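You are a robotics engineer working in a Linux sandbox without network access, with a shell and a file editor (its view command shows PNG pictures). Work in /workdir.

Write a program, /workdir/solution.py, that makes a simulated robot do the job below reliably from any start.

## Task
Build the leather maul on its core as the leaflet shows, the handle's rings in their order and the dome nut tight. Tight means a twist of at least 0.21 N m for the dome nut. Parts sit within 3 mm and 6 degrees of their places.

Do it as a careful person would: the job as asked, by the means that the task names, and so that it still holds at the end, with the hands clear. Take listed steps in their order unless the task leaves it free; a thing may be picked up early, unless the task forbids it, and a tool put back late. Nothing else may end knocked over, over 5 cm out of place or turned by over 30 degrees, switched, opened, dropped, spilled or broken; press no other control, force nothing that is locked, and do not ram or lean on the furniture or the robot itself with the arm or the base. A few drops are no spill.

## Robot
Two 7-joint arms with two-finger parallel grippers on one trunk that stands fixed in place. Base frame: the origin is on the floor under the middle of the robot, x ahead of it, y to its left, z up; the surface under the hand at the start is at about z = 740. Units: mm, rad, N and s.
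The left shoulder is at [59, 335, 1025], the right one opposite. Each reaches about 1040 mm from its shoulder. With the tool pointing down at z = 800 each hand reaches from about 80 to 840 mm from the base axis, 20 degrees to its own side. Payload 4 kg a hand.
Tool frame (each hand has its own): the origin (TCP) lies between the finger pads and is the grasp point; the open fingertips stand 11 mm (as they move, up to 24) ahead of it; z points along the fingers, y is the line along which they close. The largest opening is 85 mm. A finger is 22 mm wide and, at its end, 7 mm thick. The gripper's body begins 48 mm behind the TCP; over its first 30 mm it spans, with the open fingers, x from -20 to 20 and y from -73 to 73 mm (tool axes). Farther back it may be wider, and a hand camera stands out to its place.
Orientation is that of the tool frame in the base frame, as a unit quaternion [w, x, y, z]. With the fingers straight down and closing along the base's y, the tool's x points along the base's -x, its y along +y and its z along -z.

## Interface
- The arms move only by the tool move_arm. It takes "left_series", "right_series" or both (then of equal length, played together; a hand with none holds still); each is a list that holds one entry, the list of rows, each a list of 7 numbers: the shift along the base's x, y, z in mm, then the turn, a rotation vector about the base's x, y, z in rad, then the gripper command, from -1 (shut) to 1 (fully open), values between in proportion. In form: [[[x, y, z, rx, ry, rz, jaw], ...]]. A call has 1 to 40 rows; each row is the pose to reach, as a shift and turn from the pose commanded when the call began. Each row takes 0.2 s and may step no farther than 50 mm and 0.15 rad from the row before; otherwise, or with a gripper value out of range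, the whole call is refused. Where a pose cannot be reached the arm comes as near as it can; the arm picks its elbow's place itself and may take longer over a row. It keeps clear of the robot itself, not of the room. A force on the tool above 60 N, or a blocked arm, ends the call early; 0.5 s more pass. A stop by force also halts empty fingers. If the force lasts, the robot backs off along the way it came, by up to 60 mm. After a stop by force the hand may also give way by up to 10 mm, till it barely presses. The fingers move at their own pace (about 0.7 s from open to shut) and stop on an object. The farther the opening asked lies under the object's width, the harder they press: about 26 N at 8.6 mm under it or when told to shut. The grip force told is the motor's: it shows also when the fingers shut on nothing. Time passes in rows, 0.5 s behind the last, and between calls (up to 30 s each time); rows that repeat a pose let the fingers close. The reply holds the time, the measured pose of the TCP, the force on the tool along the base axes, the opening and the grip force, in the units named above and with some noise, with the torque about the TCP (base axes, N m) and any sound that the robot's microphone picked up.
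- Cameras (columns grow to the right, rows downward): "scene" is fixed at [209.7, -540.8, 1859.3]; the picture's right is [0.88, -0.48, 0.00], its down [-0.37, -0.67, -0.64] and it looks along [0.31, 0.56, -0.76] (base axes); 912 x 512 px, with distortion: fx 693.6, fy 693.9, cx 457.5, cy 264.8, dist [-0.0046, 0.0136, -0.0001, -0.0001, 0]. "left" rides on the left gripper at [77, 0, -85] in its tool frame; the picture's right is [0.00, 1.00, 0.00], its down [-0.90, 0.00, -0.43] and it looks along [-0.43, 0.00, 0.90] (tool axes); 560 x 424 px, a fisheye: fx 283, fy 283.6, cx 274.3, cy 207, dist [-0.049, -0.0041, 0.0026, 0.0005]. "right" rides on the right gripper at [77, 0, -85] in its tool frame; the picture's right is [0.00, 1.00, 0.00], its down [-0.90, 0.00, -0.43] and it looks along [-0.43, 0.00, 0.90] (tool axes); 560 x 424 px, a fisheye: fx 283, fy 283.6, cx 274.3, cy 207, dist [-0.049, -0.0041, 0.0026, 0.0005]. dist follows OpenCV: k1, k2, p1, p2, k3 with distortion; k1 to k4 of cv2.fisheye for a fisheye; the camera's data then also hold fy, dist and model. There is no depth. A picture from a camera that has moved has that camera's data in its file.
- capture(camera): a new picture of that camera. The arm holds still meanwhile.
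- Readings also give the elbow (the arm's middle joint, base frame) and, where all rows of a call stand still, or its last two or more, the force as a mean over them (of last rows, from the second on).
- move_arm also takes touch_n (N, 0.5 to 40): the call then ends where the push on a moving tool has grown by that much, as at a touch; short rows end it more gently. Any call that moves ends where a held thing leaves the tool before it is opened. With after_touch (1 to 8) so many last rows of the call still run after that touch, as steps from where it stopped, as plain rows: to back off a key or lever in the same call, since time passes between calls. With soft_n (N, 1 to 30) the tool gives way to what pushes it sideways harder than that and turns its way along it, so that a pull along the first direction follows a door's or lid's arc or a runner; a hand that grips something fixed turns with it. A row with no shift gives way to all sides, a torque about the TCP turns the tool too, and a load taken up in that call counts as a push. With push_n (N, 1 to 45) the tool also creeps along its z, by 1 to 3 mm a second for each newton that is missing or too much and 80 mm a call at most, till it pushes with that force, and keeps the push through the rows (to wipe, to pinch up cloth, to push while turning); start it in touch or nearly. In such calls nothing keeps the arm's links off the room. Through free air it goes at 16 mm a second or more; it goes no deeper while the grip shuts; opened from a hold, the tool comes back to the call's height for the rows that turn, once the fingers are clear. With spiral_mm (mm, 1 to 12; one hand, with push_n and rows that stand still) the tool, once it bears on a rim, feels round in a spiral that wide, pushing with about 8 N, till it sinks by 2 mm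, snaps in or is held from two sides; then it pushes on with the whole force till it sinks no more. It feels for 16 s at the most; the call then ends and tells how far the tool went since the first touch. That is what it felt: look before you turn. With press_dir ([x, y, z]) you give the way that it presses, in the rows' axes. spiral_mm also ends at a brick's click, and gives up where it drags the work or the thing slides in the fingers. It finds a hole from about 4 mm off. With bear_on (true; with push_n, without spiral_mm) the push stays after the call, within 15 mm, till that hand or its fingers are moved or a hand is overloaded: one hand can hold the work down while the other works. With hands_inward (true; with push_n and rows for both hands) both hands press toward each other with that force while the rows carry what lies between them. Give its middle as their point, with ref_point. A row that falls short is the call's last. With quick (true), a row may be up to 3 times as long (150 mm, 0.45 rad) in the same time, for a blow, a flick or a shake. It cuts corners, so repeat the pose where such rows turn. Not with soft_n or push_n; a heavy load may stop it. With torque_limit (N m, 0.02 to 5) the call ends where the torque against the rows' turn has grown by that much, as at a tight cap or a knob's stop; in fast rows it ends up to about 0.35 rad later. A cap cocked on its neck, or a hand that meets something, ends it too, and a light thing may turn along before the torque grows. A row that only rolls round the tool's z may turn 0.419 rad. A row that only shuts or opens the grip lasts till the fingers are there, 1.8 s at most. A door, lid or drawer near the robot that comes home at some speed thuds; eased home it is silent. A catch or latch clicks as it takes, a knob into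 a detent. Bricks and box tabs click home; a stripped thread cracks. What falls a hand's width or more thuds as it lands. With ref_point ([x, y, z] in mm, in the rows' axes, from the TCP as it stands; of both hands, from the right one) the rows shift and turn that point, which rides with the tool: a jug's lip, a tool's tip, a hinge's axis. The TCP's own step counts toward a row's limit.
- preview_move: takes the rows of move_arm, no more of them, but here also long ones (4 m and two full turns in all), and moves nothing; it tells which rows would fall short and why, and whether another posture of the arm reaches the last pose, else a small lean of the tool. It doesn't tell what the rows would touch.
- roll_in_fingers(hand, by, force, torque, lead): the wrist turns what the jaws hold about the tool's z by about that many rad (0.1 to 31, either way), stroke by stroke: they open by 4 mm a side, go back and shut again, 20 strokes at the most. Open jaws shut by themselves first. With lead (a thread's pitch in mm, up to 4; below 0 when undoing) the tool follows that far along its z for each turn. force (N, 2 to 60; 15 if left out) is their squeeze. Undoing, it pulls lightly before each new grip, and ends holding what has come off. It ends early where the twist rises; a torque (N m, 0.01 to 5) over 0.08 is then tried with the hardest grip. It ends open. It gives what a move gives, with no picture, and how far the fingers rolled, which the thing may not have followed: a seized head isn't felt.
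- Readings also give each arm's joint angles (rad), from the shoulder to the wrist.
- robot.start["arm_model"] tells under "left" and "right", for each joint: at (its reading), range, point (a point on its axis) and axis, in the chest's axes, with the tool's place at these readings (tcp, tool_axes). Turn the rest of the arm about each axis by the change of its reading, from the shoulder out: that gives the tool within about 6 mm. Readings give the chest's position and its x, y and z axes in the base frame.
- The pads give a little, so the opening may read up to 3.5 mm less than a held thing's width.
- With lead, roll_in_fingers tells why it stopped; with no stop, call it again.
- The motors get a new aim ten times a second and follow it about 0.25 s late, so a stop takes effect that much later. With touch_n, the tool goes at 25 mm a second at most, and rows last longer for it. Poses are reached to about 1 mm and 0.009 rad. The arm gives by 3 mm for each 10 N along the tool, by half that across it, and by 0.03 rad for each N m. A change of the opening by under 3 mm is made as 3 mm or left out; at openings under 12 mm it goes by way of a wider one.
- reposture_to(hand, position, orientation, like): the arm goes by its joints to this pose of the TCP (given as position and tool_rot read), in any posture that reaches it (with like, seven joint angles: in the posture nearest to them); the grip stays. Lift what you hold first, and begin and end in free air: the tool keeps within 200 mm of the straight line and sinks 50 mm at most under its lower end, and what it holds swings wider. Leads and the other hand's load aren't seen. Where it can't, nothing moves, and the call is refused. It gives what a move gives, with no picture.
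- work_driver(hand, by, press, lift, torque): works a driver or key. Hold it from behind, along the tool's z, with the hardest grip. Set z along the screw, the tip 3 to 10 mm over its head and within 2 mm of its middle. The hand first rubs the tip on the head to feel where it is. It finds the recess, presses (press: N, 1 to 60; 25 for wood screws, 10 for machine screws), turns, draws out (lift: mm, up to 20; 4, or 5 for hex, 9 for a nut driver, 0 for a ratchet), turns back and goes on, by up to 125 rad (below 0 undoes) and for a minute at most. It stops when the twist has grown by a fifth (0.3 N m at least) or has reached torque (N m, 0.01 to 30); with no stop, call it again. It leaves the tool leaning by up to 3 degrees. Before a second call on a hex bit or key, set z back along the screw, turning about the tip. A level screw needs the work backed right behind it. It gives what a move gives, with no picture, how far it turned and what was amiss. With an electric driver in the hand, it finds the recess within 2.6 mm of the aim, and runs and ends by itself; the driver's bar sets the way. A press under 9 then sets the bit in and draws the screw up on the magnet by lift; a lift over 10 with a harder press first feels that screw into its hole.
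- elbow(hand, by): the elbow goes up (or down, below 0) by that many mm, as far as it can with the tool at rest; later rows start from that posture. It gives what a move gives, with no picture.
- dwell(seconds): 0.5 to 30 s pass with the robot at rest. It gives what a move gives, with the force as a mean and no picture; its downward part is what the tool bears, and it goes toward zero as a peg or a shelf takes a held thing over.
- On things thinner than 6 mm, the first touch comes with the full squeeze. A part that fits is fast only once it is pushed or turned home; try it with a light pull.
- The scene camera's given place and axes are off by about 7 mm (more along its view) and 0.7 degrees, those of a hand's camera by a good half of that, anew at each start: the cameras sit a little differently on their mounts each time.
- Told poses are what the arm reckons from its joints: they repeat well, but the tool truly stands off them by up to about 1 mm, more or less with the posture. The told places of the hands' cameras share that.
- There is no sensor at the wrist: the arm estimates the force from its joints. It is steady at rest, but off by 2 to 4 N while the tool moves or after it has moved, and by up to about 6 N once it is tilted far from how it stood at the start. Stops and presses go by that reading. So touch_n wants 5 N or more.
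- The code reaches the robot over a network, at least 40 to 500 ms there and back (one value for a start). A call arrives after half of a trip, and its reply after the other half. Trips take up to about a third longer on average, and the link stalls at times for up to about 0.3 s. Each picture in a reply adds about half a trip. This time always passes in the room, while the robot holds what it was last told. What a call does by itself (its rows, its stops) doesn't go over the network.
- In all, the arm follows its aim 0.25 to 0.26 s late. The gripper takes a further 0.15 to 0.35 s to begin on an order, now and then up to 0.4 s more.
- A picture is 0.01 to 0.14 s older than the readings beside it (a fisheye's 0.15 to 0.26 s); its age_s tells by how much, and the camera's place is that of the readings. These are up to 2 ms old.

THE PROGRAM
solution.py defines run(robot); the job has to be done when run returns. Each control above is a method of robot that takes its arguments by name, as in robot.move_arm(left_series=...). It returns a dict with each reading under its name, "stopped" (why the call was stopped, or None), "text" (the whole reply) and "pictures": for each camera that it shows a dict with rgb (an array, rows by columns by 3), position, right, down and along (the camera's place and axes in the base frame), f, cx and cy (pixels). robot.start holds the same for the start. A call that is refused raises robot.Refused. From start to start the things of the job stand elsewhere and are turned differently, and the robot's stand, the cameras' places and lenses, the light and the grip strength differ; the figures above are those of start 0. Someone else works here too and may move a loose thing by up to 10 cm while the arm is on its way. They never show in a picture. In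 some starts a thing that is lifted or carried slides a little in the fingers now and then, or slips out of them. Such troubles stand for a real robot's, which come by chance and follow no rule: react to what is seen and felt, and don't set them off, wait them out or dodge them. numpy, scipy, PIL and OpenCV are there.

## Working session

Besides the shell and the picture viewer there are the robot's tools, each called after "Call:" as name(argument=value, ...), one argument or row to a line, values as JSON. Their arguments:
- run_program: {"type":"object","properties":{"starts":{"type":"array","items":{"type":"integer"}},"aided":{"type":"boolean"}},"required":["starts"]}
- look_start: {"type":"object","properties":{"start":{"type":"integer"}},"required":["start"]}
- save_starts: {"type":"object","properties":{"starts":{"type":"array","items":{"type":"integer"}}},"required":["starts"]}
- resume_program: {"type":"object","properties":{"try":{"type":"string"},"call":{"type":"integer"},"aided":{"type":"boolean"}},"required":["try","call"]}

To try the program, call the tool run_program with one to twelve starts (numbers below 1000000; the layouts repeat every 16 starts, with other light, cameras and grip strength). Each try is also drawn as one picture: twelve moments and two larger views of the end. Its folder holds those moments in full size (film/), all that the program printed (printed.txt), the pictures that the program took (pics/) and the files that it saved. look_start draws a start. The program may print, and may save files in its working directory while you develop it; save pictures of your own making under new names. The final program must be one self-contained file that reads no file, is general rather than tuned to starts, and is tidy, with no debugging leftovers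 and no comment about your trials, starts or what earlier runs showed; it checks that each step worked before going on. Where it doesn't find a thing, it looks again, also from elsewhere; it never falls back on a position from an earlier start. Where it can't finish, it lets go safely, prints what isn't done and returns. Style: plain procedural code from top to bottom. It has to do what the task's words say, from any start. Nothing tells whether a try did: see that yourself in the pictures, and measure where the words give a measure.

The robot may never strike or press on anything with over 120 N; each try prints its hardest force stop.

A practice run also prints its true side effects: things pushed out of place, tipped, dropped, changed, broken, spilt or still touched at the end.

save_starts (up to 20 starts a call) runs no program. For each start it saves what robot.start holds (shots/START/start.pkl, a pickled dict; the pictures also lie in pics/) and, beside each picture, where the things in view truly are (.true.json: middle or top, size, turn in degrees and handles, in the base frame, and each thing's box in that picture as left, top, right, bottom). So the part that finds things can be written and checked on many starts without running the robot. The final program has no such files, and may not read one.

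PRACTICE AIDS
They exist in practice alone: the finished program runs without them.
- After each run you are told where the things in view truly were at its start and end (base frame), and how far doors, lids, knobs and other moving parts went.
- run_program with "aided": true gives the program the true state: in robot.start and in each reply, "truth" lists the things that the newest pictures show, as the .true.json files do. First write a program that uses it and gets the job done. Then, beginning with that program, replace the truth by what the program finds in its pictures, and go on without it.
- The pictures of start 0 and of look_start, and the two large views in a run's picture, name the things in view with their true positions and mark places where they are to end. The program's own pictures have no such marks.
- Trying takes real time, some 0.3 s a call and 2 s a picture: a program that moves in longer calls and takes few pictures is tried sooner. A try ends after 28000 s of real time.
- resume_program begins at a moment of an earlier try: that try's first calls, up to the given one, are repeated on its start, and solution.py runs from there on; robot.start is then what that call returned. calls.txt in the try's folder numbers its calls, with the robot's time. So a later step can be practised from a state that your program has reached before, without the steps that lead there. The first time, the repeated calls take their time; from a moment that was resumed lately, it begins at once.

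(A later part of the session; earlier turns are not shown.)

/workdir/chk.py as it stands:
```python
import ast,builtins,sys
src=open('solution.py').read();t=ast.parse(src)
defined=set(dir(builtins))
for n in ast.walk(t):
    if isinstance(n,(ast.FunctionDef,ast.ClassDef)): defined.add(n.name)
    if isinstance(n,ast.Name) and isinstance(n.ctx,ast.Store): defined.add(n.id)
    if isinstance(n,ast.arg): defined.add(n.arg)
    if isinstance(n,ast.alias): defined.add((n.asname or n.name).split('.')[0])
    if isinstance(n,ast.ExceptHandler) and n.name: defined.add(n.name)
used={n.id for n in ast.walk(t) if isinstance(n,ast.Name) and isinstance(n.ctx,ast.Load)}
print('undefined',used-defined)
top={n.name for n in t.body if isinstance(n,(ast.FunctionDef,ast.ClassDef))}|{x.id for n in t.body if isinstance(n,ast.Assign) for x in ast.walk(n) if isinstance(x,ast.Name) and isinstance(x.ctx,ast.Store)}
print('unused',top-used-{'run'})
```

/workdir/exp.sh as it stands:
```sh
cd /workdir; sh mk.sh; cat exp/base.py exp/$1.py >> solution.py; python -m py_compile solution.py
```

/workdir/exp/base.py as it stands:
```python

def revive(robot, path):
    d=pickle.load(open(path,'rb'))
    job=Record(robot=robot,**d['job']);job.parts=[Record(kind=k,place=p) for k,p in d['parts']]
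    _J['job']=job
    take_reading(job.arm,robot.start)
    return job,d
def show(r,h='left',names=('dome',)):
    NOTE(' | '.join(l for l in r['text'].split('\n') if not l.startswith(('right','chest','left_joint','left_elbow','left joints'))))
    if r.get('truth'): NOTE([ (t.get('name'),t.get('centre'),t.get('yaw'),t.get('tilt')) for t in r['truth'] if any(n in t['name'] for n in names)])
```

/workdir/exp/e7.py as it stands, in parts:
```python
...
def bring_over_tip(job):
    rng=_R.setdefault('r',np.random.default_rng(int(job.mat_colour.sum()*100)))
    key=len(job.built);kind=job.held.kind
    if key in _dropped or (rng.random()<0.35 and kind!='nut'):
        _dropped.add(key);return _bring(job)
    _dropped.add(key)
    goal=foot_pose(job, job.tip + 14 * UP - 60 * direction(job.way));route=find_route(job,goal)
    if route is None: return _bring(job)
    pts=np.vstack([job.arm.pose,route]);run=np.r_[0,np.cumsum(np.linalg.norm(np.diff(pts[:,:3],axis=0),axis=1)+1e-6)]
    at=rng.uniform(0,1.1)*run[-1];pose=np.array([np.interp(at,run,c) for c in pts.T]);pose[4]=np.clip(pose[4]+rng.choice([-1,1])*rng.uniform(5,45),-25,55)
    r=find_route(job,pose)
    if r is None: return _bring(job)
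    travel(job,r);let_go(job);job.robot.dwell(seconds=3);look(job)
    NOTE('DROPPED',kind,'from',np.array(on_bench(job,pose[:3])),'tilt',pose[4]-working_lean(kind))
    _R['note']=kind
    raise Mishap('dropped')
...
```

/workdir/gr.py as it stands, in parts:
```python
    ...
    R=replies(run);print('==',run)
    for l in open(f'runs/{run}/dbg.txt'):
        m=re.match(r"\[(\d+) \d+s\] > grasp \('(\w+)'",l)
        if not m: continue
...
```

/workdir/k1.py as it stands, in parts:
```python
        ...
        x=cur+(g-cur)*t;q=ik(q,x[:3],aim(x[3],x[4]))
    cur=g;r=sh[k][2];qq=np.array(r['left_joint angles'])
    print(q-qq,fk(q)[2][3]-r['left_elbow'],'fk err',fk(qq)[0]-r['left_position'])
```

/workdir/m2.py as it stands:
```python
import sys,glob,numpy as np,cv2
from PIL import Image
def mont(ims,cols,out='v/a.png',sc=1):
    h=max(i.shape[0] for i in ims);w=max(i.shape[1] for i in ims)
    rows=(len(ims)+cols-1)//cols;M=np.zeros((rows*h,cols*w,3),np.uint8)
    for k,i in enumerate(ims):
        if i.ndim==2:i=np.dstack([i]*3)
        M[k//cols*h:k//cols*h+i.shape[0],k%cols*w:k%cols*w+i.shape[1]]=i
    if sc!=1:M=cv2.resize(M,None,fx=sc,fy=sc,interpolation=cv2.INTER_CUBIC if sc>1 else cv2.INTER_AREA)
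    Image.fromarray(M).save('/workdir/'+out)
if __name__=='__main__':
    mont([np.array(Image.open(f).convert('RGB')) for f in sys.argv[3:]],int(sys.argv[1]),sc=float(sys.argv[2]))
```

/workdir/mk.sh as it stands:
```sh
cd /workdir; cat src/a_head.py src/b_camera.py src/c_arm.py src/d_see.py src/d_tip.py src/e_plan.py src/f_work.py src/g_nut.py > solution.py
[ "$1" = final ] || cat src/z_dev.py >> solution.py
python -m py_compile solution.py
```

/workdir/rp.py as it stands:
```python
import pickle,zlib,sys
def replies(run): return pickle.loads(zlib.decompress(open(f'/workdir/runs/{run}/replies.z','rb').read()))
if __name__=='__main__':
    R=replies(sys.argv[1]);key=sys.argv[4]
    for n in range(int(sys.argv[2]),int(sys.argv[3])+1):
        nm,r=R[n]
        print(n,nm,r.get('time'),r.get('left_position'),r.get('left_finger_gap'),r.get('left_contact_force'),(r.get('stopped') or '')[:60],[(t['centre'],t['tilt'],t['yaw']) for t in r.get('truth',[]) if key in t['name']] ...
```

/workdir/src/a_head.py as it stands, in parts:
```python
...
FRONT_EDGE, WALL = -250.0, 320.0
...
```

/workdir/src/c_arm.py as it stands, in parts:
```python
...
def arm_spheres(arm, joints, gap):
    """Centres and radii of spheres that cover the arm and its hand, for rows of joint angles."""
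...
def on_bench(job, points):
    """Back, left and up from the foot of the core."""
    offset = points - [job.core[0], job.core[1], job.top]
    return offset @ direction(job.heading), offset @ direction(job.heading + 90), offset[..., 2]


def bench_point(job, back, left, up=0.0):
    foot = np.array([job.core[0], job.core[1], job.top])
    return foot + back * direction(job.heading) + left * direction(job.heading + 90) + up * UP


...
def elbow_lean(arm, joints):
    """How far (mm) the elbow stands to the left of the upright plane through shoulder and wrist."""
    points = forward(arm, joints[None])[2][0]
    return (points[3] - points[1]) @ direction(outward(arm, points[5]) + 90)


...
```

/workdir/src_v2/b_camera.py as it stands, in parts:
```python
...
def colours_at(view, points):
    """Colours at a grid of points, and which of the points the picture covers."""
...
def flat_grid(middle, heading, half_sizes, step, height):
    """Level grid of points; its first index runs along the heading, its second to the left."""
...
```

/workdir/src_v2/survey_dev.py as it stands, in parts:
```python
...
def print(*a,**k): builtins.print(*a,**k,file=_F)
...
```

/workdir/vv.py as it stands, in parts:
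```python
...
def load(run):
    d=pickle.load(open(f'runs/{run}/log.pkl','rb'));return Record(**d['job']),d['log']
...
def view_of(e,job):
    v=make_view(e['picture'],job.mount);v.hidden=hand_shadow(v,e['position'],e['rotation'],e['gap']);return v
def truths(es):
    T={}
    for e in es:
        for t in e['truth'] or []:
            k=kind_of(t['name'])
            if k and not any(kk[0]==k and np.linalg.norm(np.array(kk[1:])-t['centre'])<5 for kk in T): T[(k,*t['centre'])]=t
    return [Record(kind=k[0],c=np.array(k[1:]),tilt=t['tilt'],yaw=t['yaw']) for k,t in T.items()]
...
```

```bash
cd /workdir && cat >> exp/base.py <<'E'
KEYS={'maul head':'head','guard':'guard','black l':'black','red l':'red','beige l':'beige','brown l':'brown','pommel':'pommel','dome':'nut'}
def kind_of(name): return next((v for k,v in KEYS.items() if k in name),None)
E
cat > drops.py <<'E'
from vv import *
from rp import replies
import re
for run in sys.argv[1:]:
    job,L=load(run);R=replies(run);kind=None
    for l in open(f'runs/{run}/dbg.txt'):
        m=re.match(r"\[(\d+) \d+s\] > grasp \('(\w+)'",l)
        if m: kind=m[2];n0=int(m[1])
        m=re.match(r"\[(\d+) \d+s\].*(move_arm|roll).*left the tool",l)
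        if m:
            n=int(m[1]);p=np.array(R[n][1]['left_position'])
            es=[e for e in L if e['n']>n][:4]
            old=[t.c for t in truths([e for e in L if e['n']<n][-30:])]
            new=[t for t in truths(es) if t.kind==kind and min(np.linalg.norm(t.c-o) for o in old)>2]
            print(run,n,kind,'hand at',np.array(on_bench(job,p)),'from',np.array(on_bench(job,np.array(R[n-1][1]['left_position']))) if 'left_position' in R[n-1][1] else '','landed',[(np.array(on_bench(job,t.c)),t.tilt) for t in new])
E
python drops.py 019_start2 019_start5 019_start6; grep -h "DROPPED\|on stack\|MISHAP\|inspect\|parts" runs/021*/dbg.txt | cut -c1-170
```

```text
019_start2 113 red hand at [-106.5  148.6  137.9] from [-120.2  203.4   97.9] landed [(array([-109.2,  154.7,   15.6]), 90)]
019_start5 160 brown hand at [-70.4 -15.  241. ] from [-106.2  -65.9   97.6] landed [(array([-81.4, -31.6,   7.7]), 0)]
019_start5 201 beige hand at [-178.   -26.7  122. ] from [-197.7  -31.3   97.6] landed [(array([-188.4,  -32.6,    7.7]), 0)]
019_start6 60 guard hand at [118.6 167.9 167.8] from [118.2 168.1  96.7] landed [(array([152.3, 219.7,   4.1]), 180)]
[32 66s] parts [('pommel', 713, 117), ('black', 733, 200), ('red', 510, 134), ('brown', 523, 207), ('head', 828, 239), ('brown', 793, 157), ('guard', 548, 33), ('nut', 62
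[51 109s] on stack 180 [0.39 0.14 0.  ] 0.94 0.08
[69 152s] on stack 180 [-0.25 -0.24  0.  ] 0.74 0.37
[85 187s] on stack 180 [0.12 0.36 0.  ] 0.61 0.1
[96 208s] DROPPED red from [-85.07 -15.96 216.3 ] tilt 25.88
[96 208s] MISHAP dropped
[109 233s] parts [] missing []
[37 78s] parts [('pommel', 716, 157), ('beige', 662, 285), ('beige', 478, 83), ('black', 606, 47), ('brown', 518, 296), ('guard', 477, 20), ('red', 490, 242), ('black', 6
[54 118s] on stack 180 [0.78 0.9  0.  ] 0.97 0.01
[64 138s] DROPPED guard from [-83.64 -85.48 184.26] tilt 6.14
[64 138s] MISHAP dropped
[78 165s] parts [] missing []
[36 76s] parts [('head', 682, 268), ('pommel', 662, 123), ('beige', 457, 193), ('black', 540, 128), ('nut', 656, 193), ('guard', 430, 117), ('beige', 626, 36), ('brown', 
[48 98s] DROPPED head from [ 40.72  19.4  317.82] tilt -22.92
[48 98s] MISHAP dropped
[76 168s] inspect head [732.45 210.   768.27] [-0.64  0.77 -0.01] 3 0.85
[76 168s] parts [('head', 732, 210)] missing []
[37 75s] parts [('head', 517, 231), ('guard', 676, 263), ('red', 494, 304), ('brown', 602, 212), ('beige', 752, 217), ('brown', 750, 352), ('pommel', 449, 419), ('black',
[47 92s] DROPPED head from [-54.04 -51.72 265.22] tilt 6.38
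[47 92s] MISHAP dropped
[77 161s] inspect head [332.09 -32.83 781.11] [-0.22 -0.45  0.87] 3 -1.0
[77 161s] parts [] missing ['head']
```

```bash
cd /workdir && sed -i "s/at=rng.uniform(0,1.1)\*run\[-1\]/at=rng.uniform(0,0.3 if kind=='head' else 1.1)*run[-1]/" exp/e7.py && sh exp.sh e7 && python - <<'E'
import builtins,ast
exec(open('/workdir/chk.py').read())
E
```

```text
undefined set()
unused {'show', '_', 'revive'}
```

Call:
run_program(
  starts=[16,17,18,21],
  aided=true,
)

```text
start 16: the program ran to its end; ended at 928 s after 473 calls; force stops 0; side effects: none; picture: runs/022_start16/film.png
truly, at the start (base frame, mm): nylon maul head middle [826.0, 240.0, 772.0], turned -132.0 degrees; brass guard middle [546.0, 33.0, 744.0], turned 29.0 degrees; black leather ring middle [675.0, -24.0, 746.0], turned -68.0 degrees; red leather ring middle [508.0, 134.0, 746.0], turned 125.0 degrees; beige leather ring middle [420.0, 353.0, 746.0], turned -65.0 degrees; brown leather ring middle [521.0, 207.0, 746.0], turned -165.0 degrees; brown leather ring middle [792.0, 157.0, 746.0], turned 58.0 degrees; beige leather ring middle [536.0, 370.0, 746.0], turned 82.0 degrees; red leather ring middle [428.0, 40.0, 746.0], turned 102.0 degrees; black leather ring middle [732.0, 200.0, 746.0], turned 27.0 degrees; steel pommel middle [711.0, 117.0, 746.0], turned -19.0 degrees; dome nut middle [623.0, 44.0, 751.0], turned 148.0 degrees; brass k type middle [488.0, -120.0, 751.0], turned -90.0 degrees; brass i type middle [488.0, -175.0, 751.0], turned -90.0 degrees; brass r type middle [568.0, -120.0, 751.0], turned -90.0 degrees; end stop middle [488.0, -268.0, 747.0], turned -90.0 degrees
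truly, at the end (base frame, mm): steel pommel middle [638.0, 170.0, 947.0], turned 34.0 degrees; dome nut middle [638.0, 170.0, 974.0], turned 121.0 degrees; brass k type middle [488.0, -120.0, 751.0], turned -90.0 degrees; brass r type middle [568.0, -120.0, 751.0], turned -90.0 degrees
The maul is built and its nut is tight.

start 17: the program ran to its end; ended at 1080 s after 485 calls; force stops 0; side effects: none; picture: runs/022_start17/film.png
truly, at the start (base frame, mm): nylon maul head middle [442.0, 355.0, 772.0], turned -150.0 degrees; brass guard middle [479.0, 22.0, 744.0], turned -149.0 degrees; black leather ring middle [607.0, 48.0, 746.0], turned -8.0 degrees; red leather ring middle [490.0, 244.0, 746.0], turned 132.0 degrees; beige leather ring middle [663.0, 286.0, 746.0], turned 143.0 degrees; brown leather ring middle [429.0, -66.0, 746.0], turned -43.0 degrees; brown leather ring middle [519.0, 297.0, 746.0], turned -91.0 degrees; beige leather ring middle [480.0, 85.0, 746.0], turned 12.0 degrees; red leather ring middle [412.0, 237.0, 746.0], turned 141.0 degrees; black leather ring middle [692.0, 10.0, 746.0], turned -158.0 degrees; steel pommel middle [717.0, 158.0, 746.0], turned 64.0 degrees; dome nut middle [557.0, 21.0, 751.0], turned 100.0 degrees; brass k type middle [438.0, -120.0, 751.0], turned -90.0 degrees; brass i type middle [438.0, -175.0, 751.0], turned -90.0 degrees; brass r type middle [518.0, -120.0, 751.0], turned -90.0 degrees; brass w type middle [598.0, -120.0, 751.0], turned -90.0 degrees
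truly, at the end (base frame, mm): nylon maul head middle [588.0, 169.0, 806.0], turned -59.0 degrees; brass guard middle [589.0, 170.0, 842.0], turned -176.0 degrees; black leather ring middle [588.0, 170.0, 852.0], turned 22.0 degrees; red leather ring middle [588.0, 170.0, 864.0], turned -105.0 degrees; beige leather ring middle [588.0, 169.0, 876.0], turned -171.0 degrees; brown leather ring middle [587.0, 170.0, 899.0], turned 76.0 degrees; brown leather ring middle [588.0, 170.0, 888.0], turned -142.0 degrees; beige leather ring middle [588.0, 169.0, 911.0], turned -82.0 degrees; red leather ring middle [588.0, 169.0, 923.0], turned 33.0 degrees; black leather ring middle [588.0, 170.0, 935.0], turned -170.0 degrees; steel pommel middle [588.0, 170.0, 947.0], turned 52.0 degrees; dome nut middle [704.0, -223.0, 755.0], turned 100.0 degrees; collar middle [403.0, -628.0, 748.0], turned 110.0 degrees; brass k type middle [438.0, -120.0, 751.0], turned -90.0 degrees; brass r type middle [518.0, -120.0, 751.0], turned -90.0 degrees
Not finished: the nut part is out of reach.  Still to fit: nut.

start 18: the program ran to its end; ended at 943 s after 456 calls; force stops 0; side effects: none; picture: runs/022_start18/film.png
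truly, at the start (base frame, mm): nylon maul head middle [682.0, 266.0, 772.0], turned -89.0 degrees; brass guard middle [431.0, 115.0, 744.0], turned 24.0 degrees; black leather ring middle [725.0, 94.0, 746.0], turned -56.0 degrees; red leather ring middle [464.0, 429.0, 746.0], turned -82.0 degrees; beige leather ring middle [626.0, 33.0, 746.0], turned -52.0 degrees; brown leather ring middle [431.0, 34.0, 746.0], turned -157.0 degrees; brown leather ring middle [489.0, 339.0, 746.0], turned -96.0 degrees; beige leather ring middle [457.0, 191.0, 746.0], turned 24.0 degrees; red leather ring middle [398.0, 179.0, 746.0], turned 158.0 degrees; black leather ring middle [540.0, 125.0, 746.0], turned -137.0 degrees; steel pommel middle [663.0, 121.0, 746.0], turned -154.0 degrees; dome nut middle [656.0, 190.0, 751.0], turned -37.0 degrees; brass k type middle [438.0, -70.0, 751.0], turned -90.0 degrees; brass i type middle [438.0, -125.0, 751.0], turned -90.0 degrees; brass r type middle [518.0, -70.0, 751.0], turned -90.0 degrees; brass w type middle [598.0, -70.0, 751.0], turned -90.0 degrees
truly, at the end (base frame, mm): nylon maul head middle [588.0, 220.0, 806.0], turned -46.0 degrees; brass guard middle [588.0, 219.0, 842.0], turned -30.0 degrees; red leather ring middle [588.0, 220.0, 923.0], turned 12.0 degrees; beige leather ring middle [588.0, 220.0, 876.0], turned -66.0 degrees; brown leather ring middle [589.0, 220.0, 899.0], turned 119.0 degrees; brown leather ring middle [588.0, 220.0, 888.0], turned -168.0 degrees; beige leather ring middle [588.0, 220.0, 911.0], turned 102.0 degrees; steel pommel middle [588.0, 219.0, 947.0], turned -128.0 degrees; dome nut middle [588.0, 220.0, 974.0], turned 13.0 degrees; brass k type middle [438.0, -70.0, 751.0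], turned -90.0 degrees; collar middle [403.0, -578.0, 748.0], turned 110.0 degrees; brass r type middle [518.0, -70.0, 751.0], turned -90.0 degrees
The maul is built and its nut is tight.

start 21: the program ran to its end; ended at 943 s after 484 calls; force stops 0; side effects: none; picture: runs/022_start21/film.png
truly, at the start (base frame, mm): nylon maul head middle [587.0, 363.0, 772.0], turned -27.0 degrees; brass guard middle [681.0, 408.0, 744.0], turned 156.0 degrees; black leather ring middle [598.0, 88.0, 746.0], turned -112.0 degrees; red leather ring middle [743.0, 210.0, 746.0], turned -1.0 degrees; beige leather ring middle [437.0, 134.0, 746.0], turned -151.0 degrees; brown leather ring middle [469.0, 203.0, 746.0], turned -102.0 degrees; brown leather ring middle [535.0, 107.0, 746.0], turned 45.0 degrees; beige leather ring middle [516.0, -31.0, 746.0], turned 153.0 degrees; red leather ring middle [797.0, 191.0, 746.0], turned -155.0 degrees; black leather ring middle [715.0, 149.0, 746.0], turned -164.0 degrees; steel pommel middle [700.0, 294.0, 746.0], turned -158.0 degrees; dome nut middle [761.0, 25.0, 751.0], turned -92.0 degrees; brass k type middle [488.0, -120.0, 751.0], turned -90.0 degrees
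truly, at the end (base frame, mm): nylon maul head middle [638.0, 170.0, 806.0], turned -74.0 degrees; brass guard middle [639.0, 170.0, 842.0], turned 146.0 degrees; black leather ring middle [639.0, 170.0, 852.0], turned 149.0 degrees; red leather ring middle [638.0, 169.0, 864.0], turned -37.0 degrees; beige leather ring middle [638.0, 170.0, 876.0], turned 40.0 degrees; brown leather ring middle [638.0, 170.0, 888.0], turned 170.0 degrees; brown leather ring middle [638.0, 170.0, 900.0], turned -78.0 degrees; beige leather ring middle [638.0, 170.0, 912.0], turned 126.0 degrees; red leather ring middle [638.0, 170.0, 924.0], turned 70.0 degrees; black leather ring middle [583.0, 172.0, 746.0], turned -103.0 degrees; steel pommel middle [700.0, 294.0, 746.0], turned -158.0 degrees; dome nut middle [761.0, 25.0, 751.0], turned -92.0 degrees; brass k type middle [488.0, -120.0, 751.0], turned -90.0 degrees; brass r type middle [568.0, -120.0, 751.0], turned -90.0 degrees
Not finished: the black part is out of reach.  Still to fit: black, pommel, nut.
```

```bash
cd /workdir; for s in 16 17 18 21; do echo == $s; grep -h "DROPPED\|MISHAP [^d]\|inspect\|TRUE\|bore\|END\|nut on\|REFUSED" runs/022_start$s/dbg.txt | cut -c1-130 | awk '{k=$0; sub(/^\[[0-9]+ [0-9]+s\] /,"",k); if(!(k in seen)){seen[k]=1; print}}' | head -48; done
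```

```text
== 16
[112 234s] DROPPED beige from [-66.15   9.41 256.15] tilt -31.3
[121 246s] TRUE beige [-219.87  183.54    6.28] tilt 0 yaw -65.0
[121 246s] TRUE beige [-98.87   2.54   6.28] tilt 0 yaw -3.0
[151 309s] DROPPED brown from [-116.33   32.53  101.89] tilt -31.3
[163 327s] TRUE brown [-121.87   21.54    6.28] tilt 0 yaw -155.0
[163 327s] TRUE brown [152.13 -12.46   6.28] tilt 0 yaw 58.0
[194 392s] DROPPED brown from [ -5.89  -6.92 313.37] tilt -27.98
[218 450s] inspect beige [422.87 352.22 746.57] [-0.02 -0.13  0.99] 3 0.39
[218 450s] TRUE brown [-133.87  -90.46    6.28] tilt 180 yaw -146.0
[269 550s] DROPPED beige from [-39.71 113.13 157.07] tilt 11.99
[280 568s] TRUE beige [-31.87 115.54   6.28] tilt 0 yaw 138.0
[309 626s] DROPPED red from [-71.15 -11.9  259.7 ] tilt -16.17
[320 642s] TRUE red [-82.87 -12.46   6.28] tilt 0 yaw 68.0
[363 724s] DROPPED black from [-49.32  51.09 222.26] tilt 8.17
[374 741s] TRUE black [-90.87  46.54   6.28] tilt 0 yaw -2.0
[434 858s] bore [np.float32(1.0696937)]
[442 875s] DROPPED nut from [ -15.2  -125.    157.46] tilt 7.77
[453 890s] TRUE nut [  58.13 -170.46   11.28] tilt 0 yaw 160.0
[456 897s] bore [np.float32(1.762801)]
[470 923s] nut on tip True
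[473 928s] END built 12 mishaps 7 wall (28, 127) real s 911
== 17
[47 96s] DROPPED head from [-120.73  127.86  181.92] tilt 10.07
[76 171s] inspect head [428.41 414.19 767.58] [-0.31  0.95 -0.01] 3 0.86
[76 171s] TRUE head [-157.64  247.67   27.66] tilt 90 yaw -162.0
[108 233s] TRUE head [ -4.64 173.67  32.66] tilt 180 yaw -12.0
[139 302s] DROPPED guard from [-61.57 -34.77 253.1 ] tilt -27.85
[148 315s] TRUE guard [-68.64 -38.33   4.66] tilt 0 yaw 176.0
[271 577s] DROPPED beige from [-102.57  -74.99  178.18] tilt -34.19
[281 593s] TRUE beige [-143.64  132.67    6.66] tilt 0 yaw 12.0
[310 653s] DROPPED red from [-157.39   50.79  122.58] tilt 31.0
[323 675s] TRUE red [-163.64   69.67    6.66] tilt 0 yaw 123.0
[382 781s] bore [np.float32(1.4800975)]
[390 797s] DROPPED nut from [-44.45 -81.81 189.18] tilt 12.84
[418 868s] inspect nut [ 707.1  -223.96  750.86] [ 0.97  0.2  -0.09] 3 0.6
[418 868s] TRUE nut [ 117.36 -391.33   15.66] tilt 90 yaw 100.0
[418 868s] MISHAP the nut part is out of reach
[420 876s] MISHAP the nut part is not to be seen
[449 973s] inspect nut [ 706.9  -224.24  749.78] [ 0.97  0.24 -0.04] 3 0.61
[481 1066s] inspect nut [ 706.56 -224.43  749.78] [0.93 0.3  0.19] 3 0.63
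[485 1080s] END built 11 mishaps 12 wall (23, 191) real s 1148
== 18
[65 141s] DROPPED guard from [-134.88  -91.15  133.98] tilt 31.0
[79 168s] TRUE guard [-128.32  -78.82    5.65] tilt 0 yaw 17.0
[79 168s] TRUE nut [ 68.68 -31.82  12.65] tilt 0 yaw -37.0
[107 231s] DROPPED black from [-54.44 -49.94 220.74] tilt 17.27
[135 294s] inspect black [571.04 397.29 753.79] [-0.7   0.72 -0.  ] 3 0.82
[135 294s] TRUE black [ 137.68 -127.82    7.65] tilt 0 yaw -56.0
[135 294s] TRUE black [-15.32 174.18  14.65] tilt 90 yaw 45.0
[158 340s] TRUE black [ 29.68 178.18   7.65] tilt 0 yaw -108.0
[165 354s] MISHAP the fingers missed the black part
[178 374s] TRUE black [146.68 -41.82   7.65] tilt 0 yaw -51.0
[231 488s] DROPPED beige from [-56.04 -31.33 267.95] tilt 8.08
[241 501s] TRUE beige [  38.68 -188.82    7.65] tilt 0 yaw -52.0
[241 501s] TRUE beige [-221.32  -81.82    7.65] tilt 180 yaw -90.0
[288 599s] DROPPED brown from [-135.61 -152.99  136.39] tilt 12.58
[301 619s] TRUE brown [-138.32 -149.82    7.65] tilt 180 yaw -22.0
[352 741s] DROPPED red from [-86.52  78.47 189.49] tilt -29.34
[364 760s] TRUE red [-97.32  52.18   7.65] tilt 0 yaw -125.0
[424 879s] bore [np.float32(1.5244896)]
[439 908s] bore [np.float32(0.9816363)]
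[454 940s] nut on tip True
[456 943s] END built 12 mishaps 6 wall (-6, 389) real s 1102
== 21
[69 147s] MISHAP the guard part has slipped
[99 203s] DROPPED guard from [ -2.65 134.68 167.7 ] tilt -6.97
[108 215s] TRUE guard [  2.6  139.1    4.34] tilt 0 yaw 160.0
[139 277s] DROPPED black from [-62.33  -8.11 264.57] tilt 24.43
[163 334s] inspect black [468.92  96.14 753.25] [-0.92  0.39  0.  ] 3 0.79
[163 334s] TRUE black [-164.4   -71.9    13.34] tilt 90 yaw 67.0
[163 334s] TRUE black [-88.4  100.1    6.34] tilt 0 yaw -143.0
[184 376s] TRUE black [-29.4  176.1    6.34] tilt 0 yaw -143.0
[217 448s] DROPPED red from [103.81  36.48 110.37] tilt 15.81
[232 473s] TRUE red [105.6   38.1    6.34] tilt 180 yaw -51.0
[232 473s] TRUE red [161.6   22.1    6.34] tilt 0 yaw -155.0
[259 530s] MISHAP the arm did not get through (stopped in row 7 (left hand): the held thing left the tool; the commanded pose is n
[300 611s] DROPPED brown from [-89.31 -39.57 158.25] tilt -38.47
[310 625s] TRUE brown [-166.4    35.1     6.34] tilt 0 yaw -102.0
[310 625s] TRUE brown [-233.4    72.1     6.34] tilt 180 yaw 43.0
[370 751s] DROPPED red from [156.58  19.18 122.36] tilt -11.97
[379 764s] TRUE red [147.6   13.1    6.34] tilt 180 yaw 43.0
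[407 818s] DROPPED black from [-73.11  31.02 208.14] tilt 9.96
[419 840s] TRUE black [-52.4    3.1    6.34] tilt 180 yaw -103.0
[419 840s] MISHAP the black part is out of reach
[484 943s] END built 9 mishaps 16 wall (36, 255) real s 937
```

```bash
cd /workdir && grep -h "on stack" runs/022_start*/dbg.txt | cut -d' ' -f5- | tr '\n' ';'; echo; grep -h "in hand" runs/022_start*/dbg.txt | sed 's/.*in hand //; s/array//g; s/[()\[ ]\+/ /g' | tr '\n' ';'
```

```text
180 [0.53 1.05 0.  ] 0.9 0.01;180 [-0.83  0.42  0.  ] 0.71 0.48;180 [-0.34  0.51  0.  ] 0.65 0.37;180 [0.45 0.61 0.  ] 0.81 2.45;180 [-0.25  0.41  0.  ] 0.89 0.18;180 [0.2  1.07 0.  ] 0.79 0.19;180 [ 0.33 -0.07  0.  ] 0.38 1.09;180 [ 4.98 -0.38  0.  ] 0.28 0.81;60 [ 0.04 -0.03  0.  ] 0.85 0.05;180 [0.87 0.13 0.  ] 0.51 4.99;180 [7.68 7.68 0.  ] 0.0 4.06;60 [-2.61 -5.45  0.  ] 0.0 0.51;300 [0.01 0.02 0.  ] 0.74 0.17;180 [4.52 8.27 0.  ] 0.0 21.74;60 [0.46 0.59 0.  ] 0.25 0.76;300 [0.04 0.49 0.  ] 1.0 0.15;180 [0.19 0.22 0.  ] 0.97 0.01;180 [ 0.88 -0.93  0.  ] 0.62 0.12;180 [0.05 0.12 0.  ] 0.76 0.14;180 [ 0.15 -0.02  0.  ] 0.78 1.37;180 [-0.54 -0.32  0.  ] 0.88 0.03;180 [-0.84 -0.17  0.  ] 0.81 0.29;180 [-0.51 -0.15  0.  ] 0.79 0.24;180 [-8. -8.  0.] 0.0 30.18;60 [-0.7  -0.12  0.  ] 0.92 0.03;180 [6.18 0.38 0.  ] 0.47 1.32;60 [ 0.06 -0.17  0.  ] 0.81 0.24;180 [ 7.38 -0.22  0.  ] 0.51 3.46;60 [-0.67  0.38  0.  ] 0.76 0.18;180 [-0.52 -0.09  0.  ] 0.35 2.75;180 [0.69 2.04 0.  ] 0.97 0.23;180 [-0.16 -0.08  0.  ] 0.67 0.15;180 [8.23 5.66 0.  ] 0.0 3.16;60 [-0.09  1.13  0.  ] 0.57 0.09;180 [7.66 6.84 0.  ] 0.0 103.63;60 [0.26 1.12 0.  ] 0.74 0.46;180 [0.02 0.11 0.  ] 0.86 0.54;180 [-0.71 -0.27  0.  ] 0.78 0.94;180 [8.49 2.05 0.  ] 0.0 0.75;60 [-0.28  1.07  0.  ] 0.74 0.12;180 [2.61 4.02 0.  ] 0.0 3.23;60 [-1.14  1.1   0.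  ] 0.79 0.22;180 [-0.61  0.09  0.  ] 0.65 2.54;180 [ 0.43 -0.23  0.  ] 0.74 0.15;180 [0.24 0.05 0.  ] 0.74 1.12;180 [0.01 1.56 0.  ] 0.96 0.05;180 [ 2.53 -1.85  0.  ] 0.0 0.59;60 [-1.1   0.25  0.  ] 0.74 0.14;180 [ 5.22 -1.56  0.  ] 0.6 1.0;60 [ 0.07 -0.17  0.  ] 0.68 0.24;180 [0.63 0.46 0.  ] 0.83 1.13;180 [-2.23  2.04  0.  ] 0.0 0.08;60 [-0.41 -0.56  0.  ] 0.4 0.89;180 [0.38 0.01 0.  ] 0.76 1.0;180 [-0.83 -0.1   0.  ] 0.78 0.7;180 [-0.31 -0.44  0.  ] 0.92 0.01;180 [0.09 1.21 0.  ] 0.75 0.33;
head 0.06, -1.22] , 0.89 0.02, -1.23] , 1.0 ;guard 0.66, -0.43] , 0.99 0.44, -0.47] , 1.0 ;black -0.09, -1.21] , 0.65 -0.41, -1.27] , 0.86 ;red 1.91, -1.14] , 0.53 1.39, -1.22] , 0.92 ;beige 1.6 , -0.71] , 0.42 0.74, -0.79] , 1.0 ;brown 2.06, -1.23] , 0.56 1.72, -1.16] , 0.92 ;brown 1.02, -1.27] , 0.61 0.51, -1.32] , 0.9 ;beige 2.77, -0.9 ] , 0.47 1.88, -1.04] , 1.0 ;red 1.29, -1.06] , 0.54 0.85, -1.09] , 0.88 ;black 0.71, -0.72] , 0.65 0.5 , -0.83] , 0.83 ;pommel 0.56, -1.07] , 0.94 0.45, -1.08] , 1.0 ;nut -0.5 , -1.01] , 0.64 ;head -0.38, -1.24] , 0.92 -0.46, -1.24] , 1.0 ;guard -0.03, -1.34] , 0.82 -0.25, -1.24] , 1.0 ;black -0.63, -1.6 ] , 0.61 -1.06, -1.53] , 0.82 ;red -3.18, -1.13] , 0.51 -3.7 , -1.23] , 0.85 ;beige -1.28, -1.28] , 0.75 -1.29, -1.33] , 1.0 ;brown 1. , -1.07] , 0.58 0.62, -1.1 ] , 0.85 ;brown -2.66, -1.25] , 0.62 -3.14, -1.2 ] , 0.89 ;beige -0.18, -0.86] , 0.54 -1. , -1.05] , 1.0 ;red -0.76, -1.05] , 0.51 -1.24, -1.09] , 0.85 ;black 0.07, -0.86] , 0.57 -0.35, -0.9 ] , 0.82 ;pommel 0.04, -1.49] , 0.96 -0.12, -1.47] , 1.0 ;head 0.92, 0.93] , 0.75 0.74, 1.05] , 1.0 ;guard -1.33, 0.69] , 0.88 -1.66, 0.74] , 1.0 ;black 0.25, 1. ] , 0.64 0.09, 1. ] , 0.82 ;red 0.2 , 0.81] , 0.53 -0.09, 0.86] , 0.82 ;beige -1.13, 0.43] , 0.74 -1.02, 0.55] , 0.94 ;brown -1.4 , 0.86]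 , 0.5 -1.63, 0.86] , 0.83 ;brown 1.22, 0.79] , 0.68 0.95, 0.8 ] , 0.81 ;beige 0.09, 0.9 ] , 0.74 0.25, 0.94] , 0.97 ;red 1.36, 0.86] , 0.56 0.96, 0.9 ] , 0.82 ;black 1.21, 0.51] , 0.6 0.91, 0.58] , 0.81 ;pommel 0.46, 0.92] , 0.96 0.32, 1.01] , 1.0 ;nut 0.94, 0.69] , 0.6 ;head -0.72, -0.29] , 0.74 -0.8 , -0.26] , 1.0 ;guard 0.34, -0.54] , 0.69 0.07, -0.59] , 1.0 ;black -1.3 , -0.45] , 0.62 -1.65, -0.48] , 0.78 ;red 0.05, -0.55] , 0.5 -0.41, -0.59] , 0.71 ;beige -2.05, -0.48] , 0.44 -2.94, -0.56] , 0.97 ;brown -1.05, -1.12] , 0.49 -1.62, -1.14] , 0.67 ;brown -2.53, -0.5 ] , 0.64 -2.91, -0.62] , 0.79 ;beige -0. , -0.67] , 0.69 0.11, -0.72] , 0.99 ;red -0.75, -0.58] , 0.57 -1.07, -0.71] , 0.88 ;
```

```bash
cd /workdir && cat > q5.py <<'E'
from vv import *
from rp import replies
run=sys.argv[1];job,L=load(run);R=replies(run);a=job.arm
for n in range(int(sys.argv[2]),int(sys.argv[3])+1):
    nm,r=R[n]
    if 'left_position' not in r: print(n,nm);continue
    q=np.array(r['left_joint angles']);c,rad=arm_spheres(a,q[None],85);w=WALL-on_bench(job,c[0])[1]-rad
    print(n,nm,np.array(on_bench(job,np.array(r['left_position']))),np.round(q,2).tolist(),'lean %d'%elbow_lean(a,q),'wall',w[-7:].round(),'hand %d'%w[:-7].min())
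E
python q5.py 022_start18 382 393; sed -n '/^\[38[0-9] /p;/^\[39[0-3] /p' runs/022_start18/dbg.txt | cut -c1-150; python gr.py 022_start21 | head -4; python rp.py 022_start21 58 70 guard | cut -c1-200; python rp.py 022_start18 158 166 'black' | cut -c1-220
```

```text
382 capture
383 reposture_to [-30.1 115.1 281.4] [0.39, 0.24, 0.36, 1.78, 0.13, 0.77, -0.52] lean -28 wall [152. 159. 165. 177. 189. 191. 192.] hand 137
384 move_arm [ 25.2 180.5 338.5] [-0.39, 0.35, -0.17, 1.42, -0.22, 1.03, 0.73] lean 17 wall [115.  93.  71.  66.  61.  46.  31.] hand 53
385 move_arm [ 23.7 180.4  97. ] [-0.44, 0.66, -0.25, 1.8, -0.29, 0.37, 0.92] lean 44 wall [93. 54. 16. 24. 33. 31. 29.] hand 51
386 capture
387 move_arm [ 24.9 179.8  82.6] [-0.43, 0.69, -0.25, 1.82, -0.28, 0.33, 0.92] lean 44 wall [92. 54. 15. 25. 34. 34. 34.] hand 56
388 move_arm [ 25.1 180.5  27.8] [-0.45, 0.81, -0.28, 1.83, -0.27, 0.19, 0.95] lean 57 wall [84. 39. -6.  9. 24. 28. 33.] hand 55
389 move_arm [ 25.2 180.5  28. ] [-0.45, 0.81, -0.28, 1.83, -0.27, 0.19, 0.95] lean 57 wall [84. 39. -6.  9. 24. 28. 33.] hand 55
390 move_arm [ 25.1 180.3  98.2] [-0.43, 0.66, -0.25, 1.8, -0.27, 0.37, 0.89] lean 43 wall [94. 56. 19. 28. 36. 35. 33.] hand 55
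391 move_arm [ 24.7 180.2 167.8] [-0.42, 0.54, -0.22, 1.74, -0.25, 0.55, 0.83] lean 32 wall [103.  72.  41.  44.  47.  40.  34.] hand 55
392 move_arm [-55.6 -31.  269. ] [1.28, 0.48, 1.15, 1.73, -0.2, 0.89, -0.64] lean -137 wall [217. 269. 321. 334. 347. 349. 352.] hand 287
393 capture
[382 803s] on stack 180 [-0.61  0.09  0.  ] 0.65 2.54
[383 805s] > grasp ('black', array([614.96, 400.64, 750.35])) [611.78 401.97 766.27 -22.73  24.  ]
[393 822s] in hand black (array([1.21, 0.51]), 0.6) (array([0.91, 0.58]), 0.81)
== 022_start21
38 black F 29.9 [  2.3  -0.  -18.9] t0 g26.1 -> [  3.    0.4 -18.9] t0 g26.1
51 head F 29.8 [  5.4  -0.3 -34. ] t0 g53.1 -> [  4.7   0.6 -33.6] t0 g53.1
68 guard F 29.4 [  5.6   0.3 -22.3] t0 g41.2 -> [  5.3  -0.  -92.3] t0 g30.7 [   5.3   -0.1 -142.4] t0 g0.0 DROP
58 move_arm 123.5 [633.9, 169.6, 940.7] 53.1 [-1.8, 1.5, -1.9]  [([681.0, 408.0, 744.0], 0, 156.0)]
59 move_arm 128.2 [633.8, 169.9, 849.8] 53.1 [-2.6, -1.4, -1.3]  [([681.0, 408.0, 744.0], 0, 156.0)]
60 move_arm 130.1 [633.8, 169.9, 849.7] 69.6 [-1.8, -0.6, -0.2]  [([681.0, 408.0, 744.0], 0, 156.0)]
61 move_arm 132.4 [633.4, 169.3, 1011.5] 69.6 [-0.9, 2.1, -2.1]  [([681.0, 408.0, 744.0], 0, 156.0)]
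62 move_arm 134.4 [469.6, 159.3, 1020.8] 69.6 [-3.5, 0.5, -2.0]  [([681.0, 408.0, 744.0], 0, 156.0)]
63 capture None None None None  [([681.0, 408.0, 744.0], 0, 156.0)]
64 move_arm 137.8 [675.5, 405.8, 835.8] 57.8 [-1.8, -0.8, -1.4]  [([681.0, 408.0, 744.0], 0, 156.0)]
65 capture None None None None  [([681.0, 408.0, 744.0], 0, 156.0)]
66 move_arm 139.6 [675.6, 404.8, 821.2] 57.8 [-0.7, 1.8, -2.4]  [([681.0, 408.0, 744.0], 0, 156.0)]
67 move_arm 142.7 [676.0, 405.5, 765.9] 57.8 [-4.9, 1.0, -1.6]  [([681.0, 408.0, 744.0], 0, 156.0)]
68 move_arm 144.7 [676.1, 405.2, 766.3] 41.2 [-3.4, 1.4, -2.5]  [([681.0, 408.0, 744.0], 0, 156.0)]
69 move_arm 146.7 [676.1, 404.9, 836.3] 30.7 [-2.4, -0.7, 0.1] stopped in row 6 (left hand): the held thing left the tool;  [([681.0, 407.0, 744.0], 0, 159.0)]
70 move_arm 148.6 [676.0, 405.1, 886.4] 0.0 [-0.7, 1.2, -2.6]  [([681.0, 407.0, 744.0], 0, 159.0)]
158 capture None None None None  [([725.0, 94.0, 746.0], 0, -56.0), ([617.0, 400.0, 746.0], 0, -108.0)]
159 move_arm 344.0 [719.1, 99.7, 986.0] 42.2 [-1.6, -0.2, -0.9]  [([725.0, 94.0, 746.0], 0, -56.0), ([617.0, 400.0, 746.0], 0, -108.0)]
160 move_arm 345.7 [718.7, 99.0, 836.1] 42.2 [-1.6, 0.8, -0.1]  [([725.0, 94.0, 746.0], 0, -56.0), ([617.0, 400.0, 746.0], 0, -108.0)]
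161 capture None None None None  [([725.0, 94.0, 746.0], 0, -56.0), ([617.0, 400.0, 746.0], 0, -108.0)]
162 move_arm 347.2 [720.2, 97.5, 821.7] 42.2 [-2.8, -1.1, -1.8]  [([731.0, 153.0, 746.0], 0, -52.0), ([617.0, 400.0, 746.0], 0, -108.0)]
163 move_arm 350.2 [719.6, 97.9, 766.7] 42.2 [-1.7, -0.2, 0.9]  [([734.0, 180.0, 746.0], 0, -51.0), ([617.0, 400.0, 746.0], 0, -108.0)]
164 move_arm 352.4 [720.0, 97.7, 767.3] 0.0 [-1.9, 1.0, 0.2]  [([734.0, 180.0, 746.0], 0, -51.0), ([617.0, 400.0, 746.0], 0, -108.0)]
165 move_arm 354.4 [720.2, 97.6, 766.1] 42.2 [-1.5, 0.9, 0.2]  [([734.0, 180.0, 746.0], 0, -51.0), ([617.0, 400.0, 746.0], 0, -108.0)]
166 move_arm 356.3 [720.5, 97.5, 816.6] 42.2 [-0.6, -0.4, 0.2]  [([734.0, 180.0, 746.0], 0, -51.0), ([617.0, 400.0, 746.0], 0, -108.0)]
```

```bash
cd /workdir && cat p6.py | head -70; grep -h "spiral_mm" runs/022*/dbg.txt | wc -l; grep -h "aim error" runs/022*/dbg.txt | wc -l; grep -h "after spiral" runs/022*/dbg.txt | cut -c1-80 | head -30
```

```text
import pickle,sys,glob
exec(''.join(open(f'src/{f}.py').read() for f in ('a_head','b_camera','c_arm','d_see','e_plan')))
np.set_printoptions(precision=2,suppress=True,linewidth=200)
for f in sys.argv[1:]:
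    d=pickle.load(open(f,'rb'));job=Record(**d['job'])
    for e in [e for e in d['log'] if e['tag'][-2]=='thread_on']:
        view=make_view(e['picture'],job.mount);view.hidden=hand_shadow(view,e['position'],e['rotation'],e['gap'])
        n=len(e['built']);out=[]
        for m in (n,n+1):
            kind=ORDER[m]
            top=np.array([*job.tip[:2],job.top+FLANGE_HEIGHT+sum(SIZE[k][1] for k in ORDER[:m])+RIM_HEIGHT[kind]])
            c,r,fit=fit_circle(view,top,SIZE[kind][0],1.5)
            mm=mismatch(job,view,top,SIZE[kind][0]+0.3)
            out.append('%-7s dr %5.2f off %s fit %.2f cost %5.1f'%(kind,r-SIZE[kind][0],(c-top)[:2],fit,mm[kind]))
        print(' || '.join(out))
13
44
[122 270s] after spiral [ -0.09  -0.02 -91.43] gap 53.5
[220 474s] after spiral [  0.24  -0.43 -91.2 ] gap 31.2
[50 111s] after spiral [ -0.03   0.09 -91.59] gap 52.5
[92 204s] after spiral [ -0.1   -0.66 -91.48] gap 41.9
[193 412s] after spiral [  0.1    0.16 -90.71] gap 26.1
[272 573s] after spiral [ -1.12  -0.53 -84.97] gap 34.0
[333 709s] after spiral [ -1.08  -0.93 -60.63] gap 31.4
[377 796s] after spiral [ -0.88  -0.25 -48.34] gap 28.1
[417 870s] after spiral [  0.19  -0.4  -24.68] gap 35.6
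[450 935s] after spiral [-1.03 -0.69 -3.68] gap 28.1
[58 124s] after spiral [  0.31   0.85 -91.8 ] gap 53.1
[198 416s] after spiral [ -0.03  -0.21 -91.79] gap 26.1
[339 694s] after spiral [ -0.47   0.06 -73.  ] gap 34.6
```

```bash
cd /workdir && python - <<'E'
from vv import *
job,L=load('022_start21');ims=[]
es=[e for e in L if e['tag'][-2]=='look_round'][-4:]
for e in es:
    v=view_of(e,job)
    g=flat_grid(bench_point(job,0,0),job.heading,(90,90),0.5,job.top+11)
    im=np.uint8(np.clip(colours_at(v,g)[0]*1.6,0,255))[::-1,::-1].copy()
    for b,l in ((41,51),): cv2.rectangle(im,(180-2*l,180-2*b),(180+2*l,180+2*b),(255,255,0),1)
    ims.append(im)
for e in es:
    v=view_of(e,job)
    g=flat_grid(bench_point(job,0,0),job.heading,(90,90),0.5,job.top+30)
    im=np.uint8(np.clip(colours_at(v,g)[0]*1.6,0,255))[::-1,::-1].copy()
    cv2.rectangle(im,(180-62,180-122),(180+62,180+62),(0,255,0),1)
    ims.append(im)
mont(ims,4)
E
```

```text
(no output)
```

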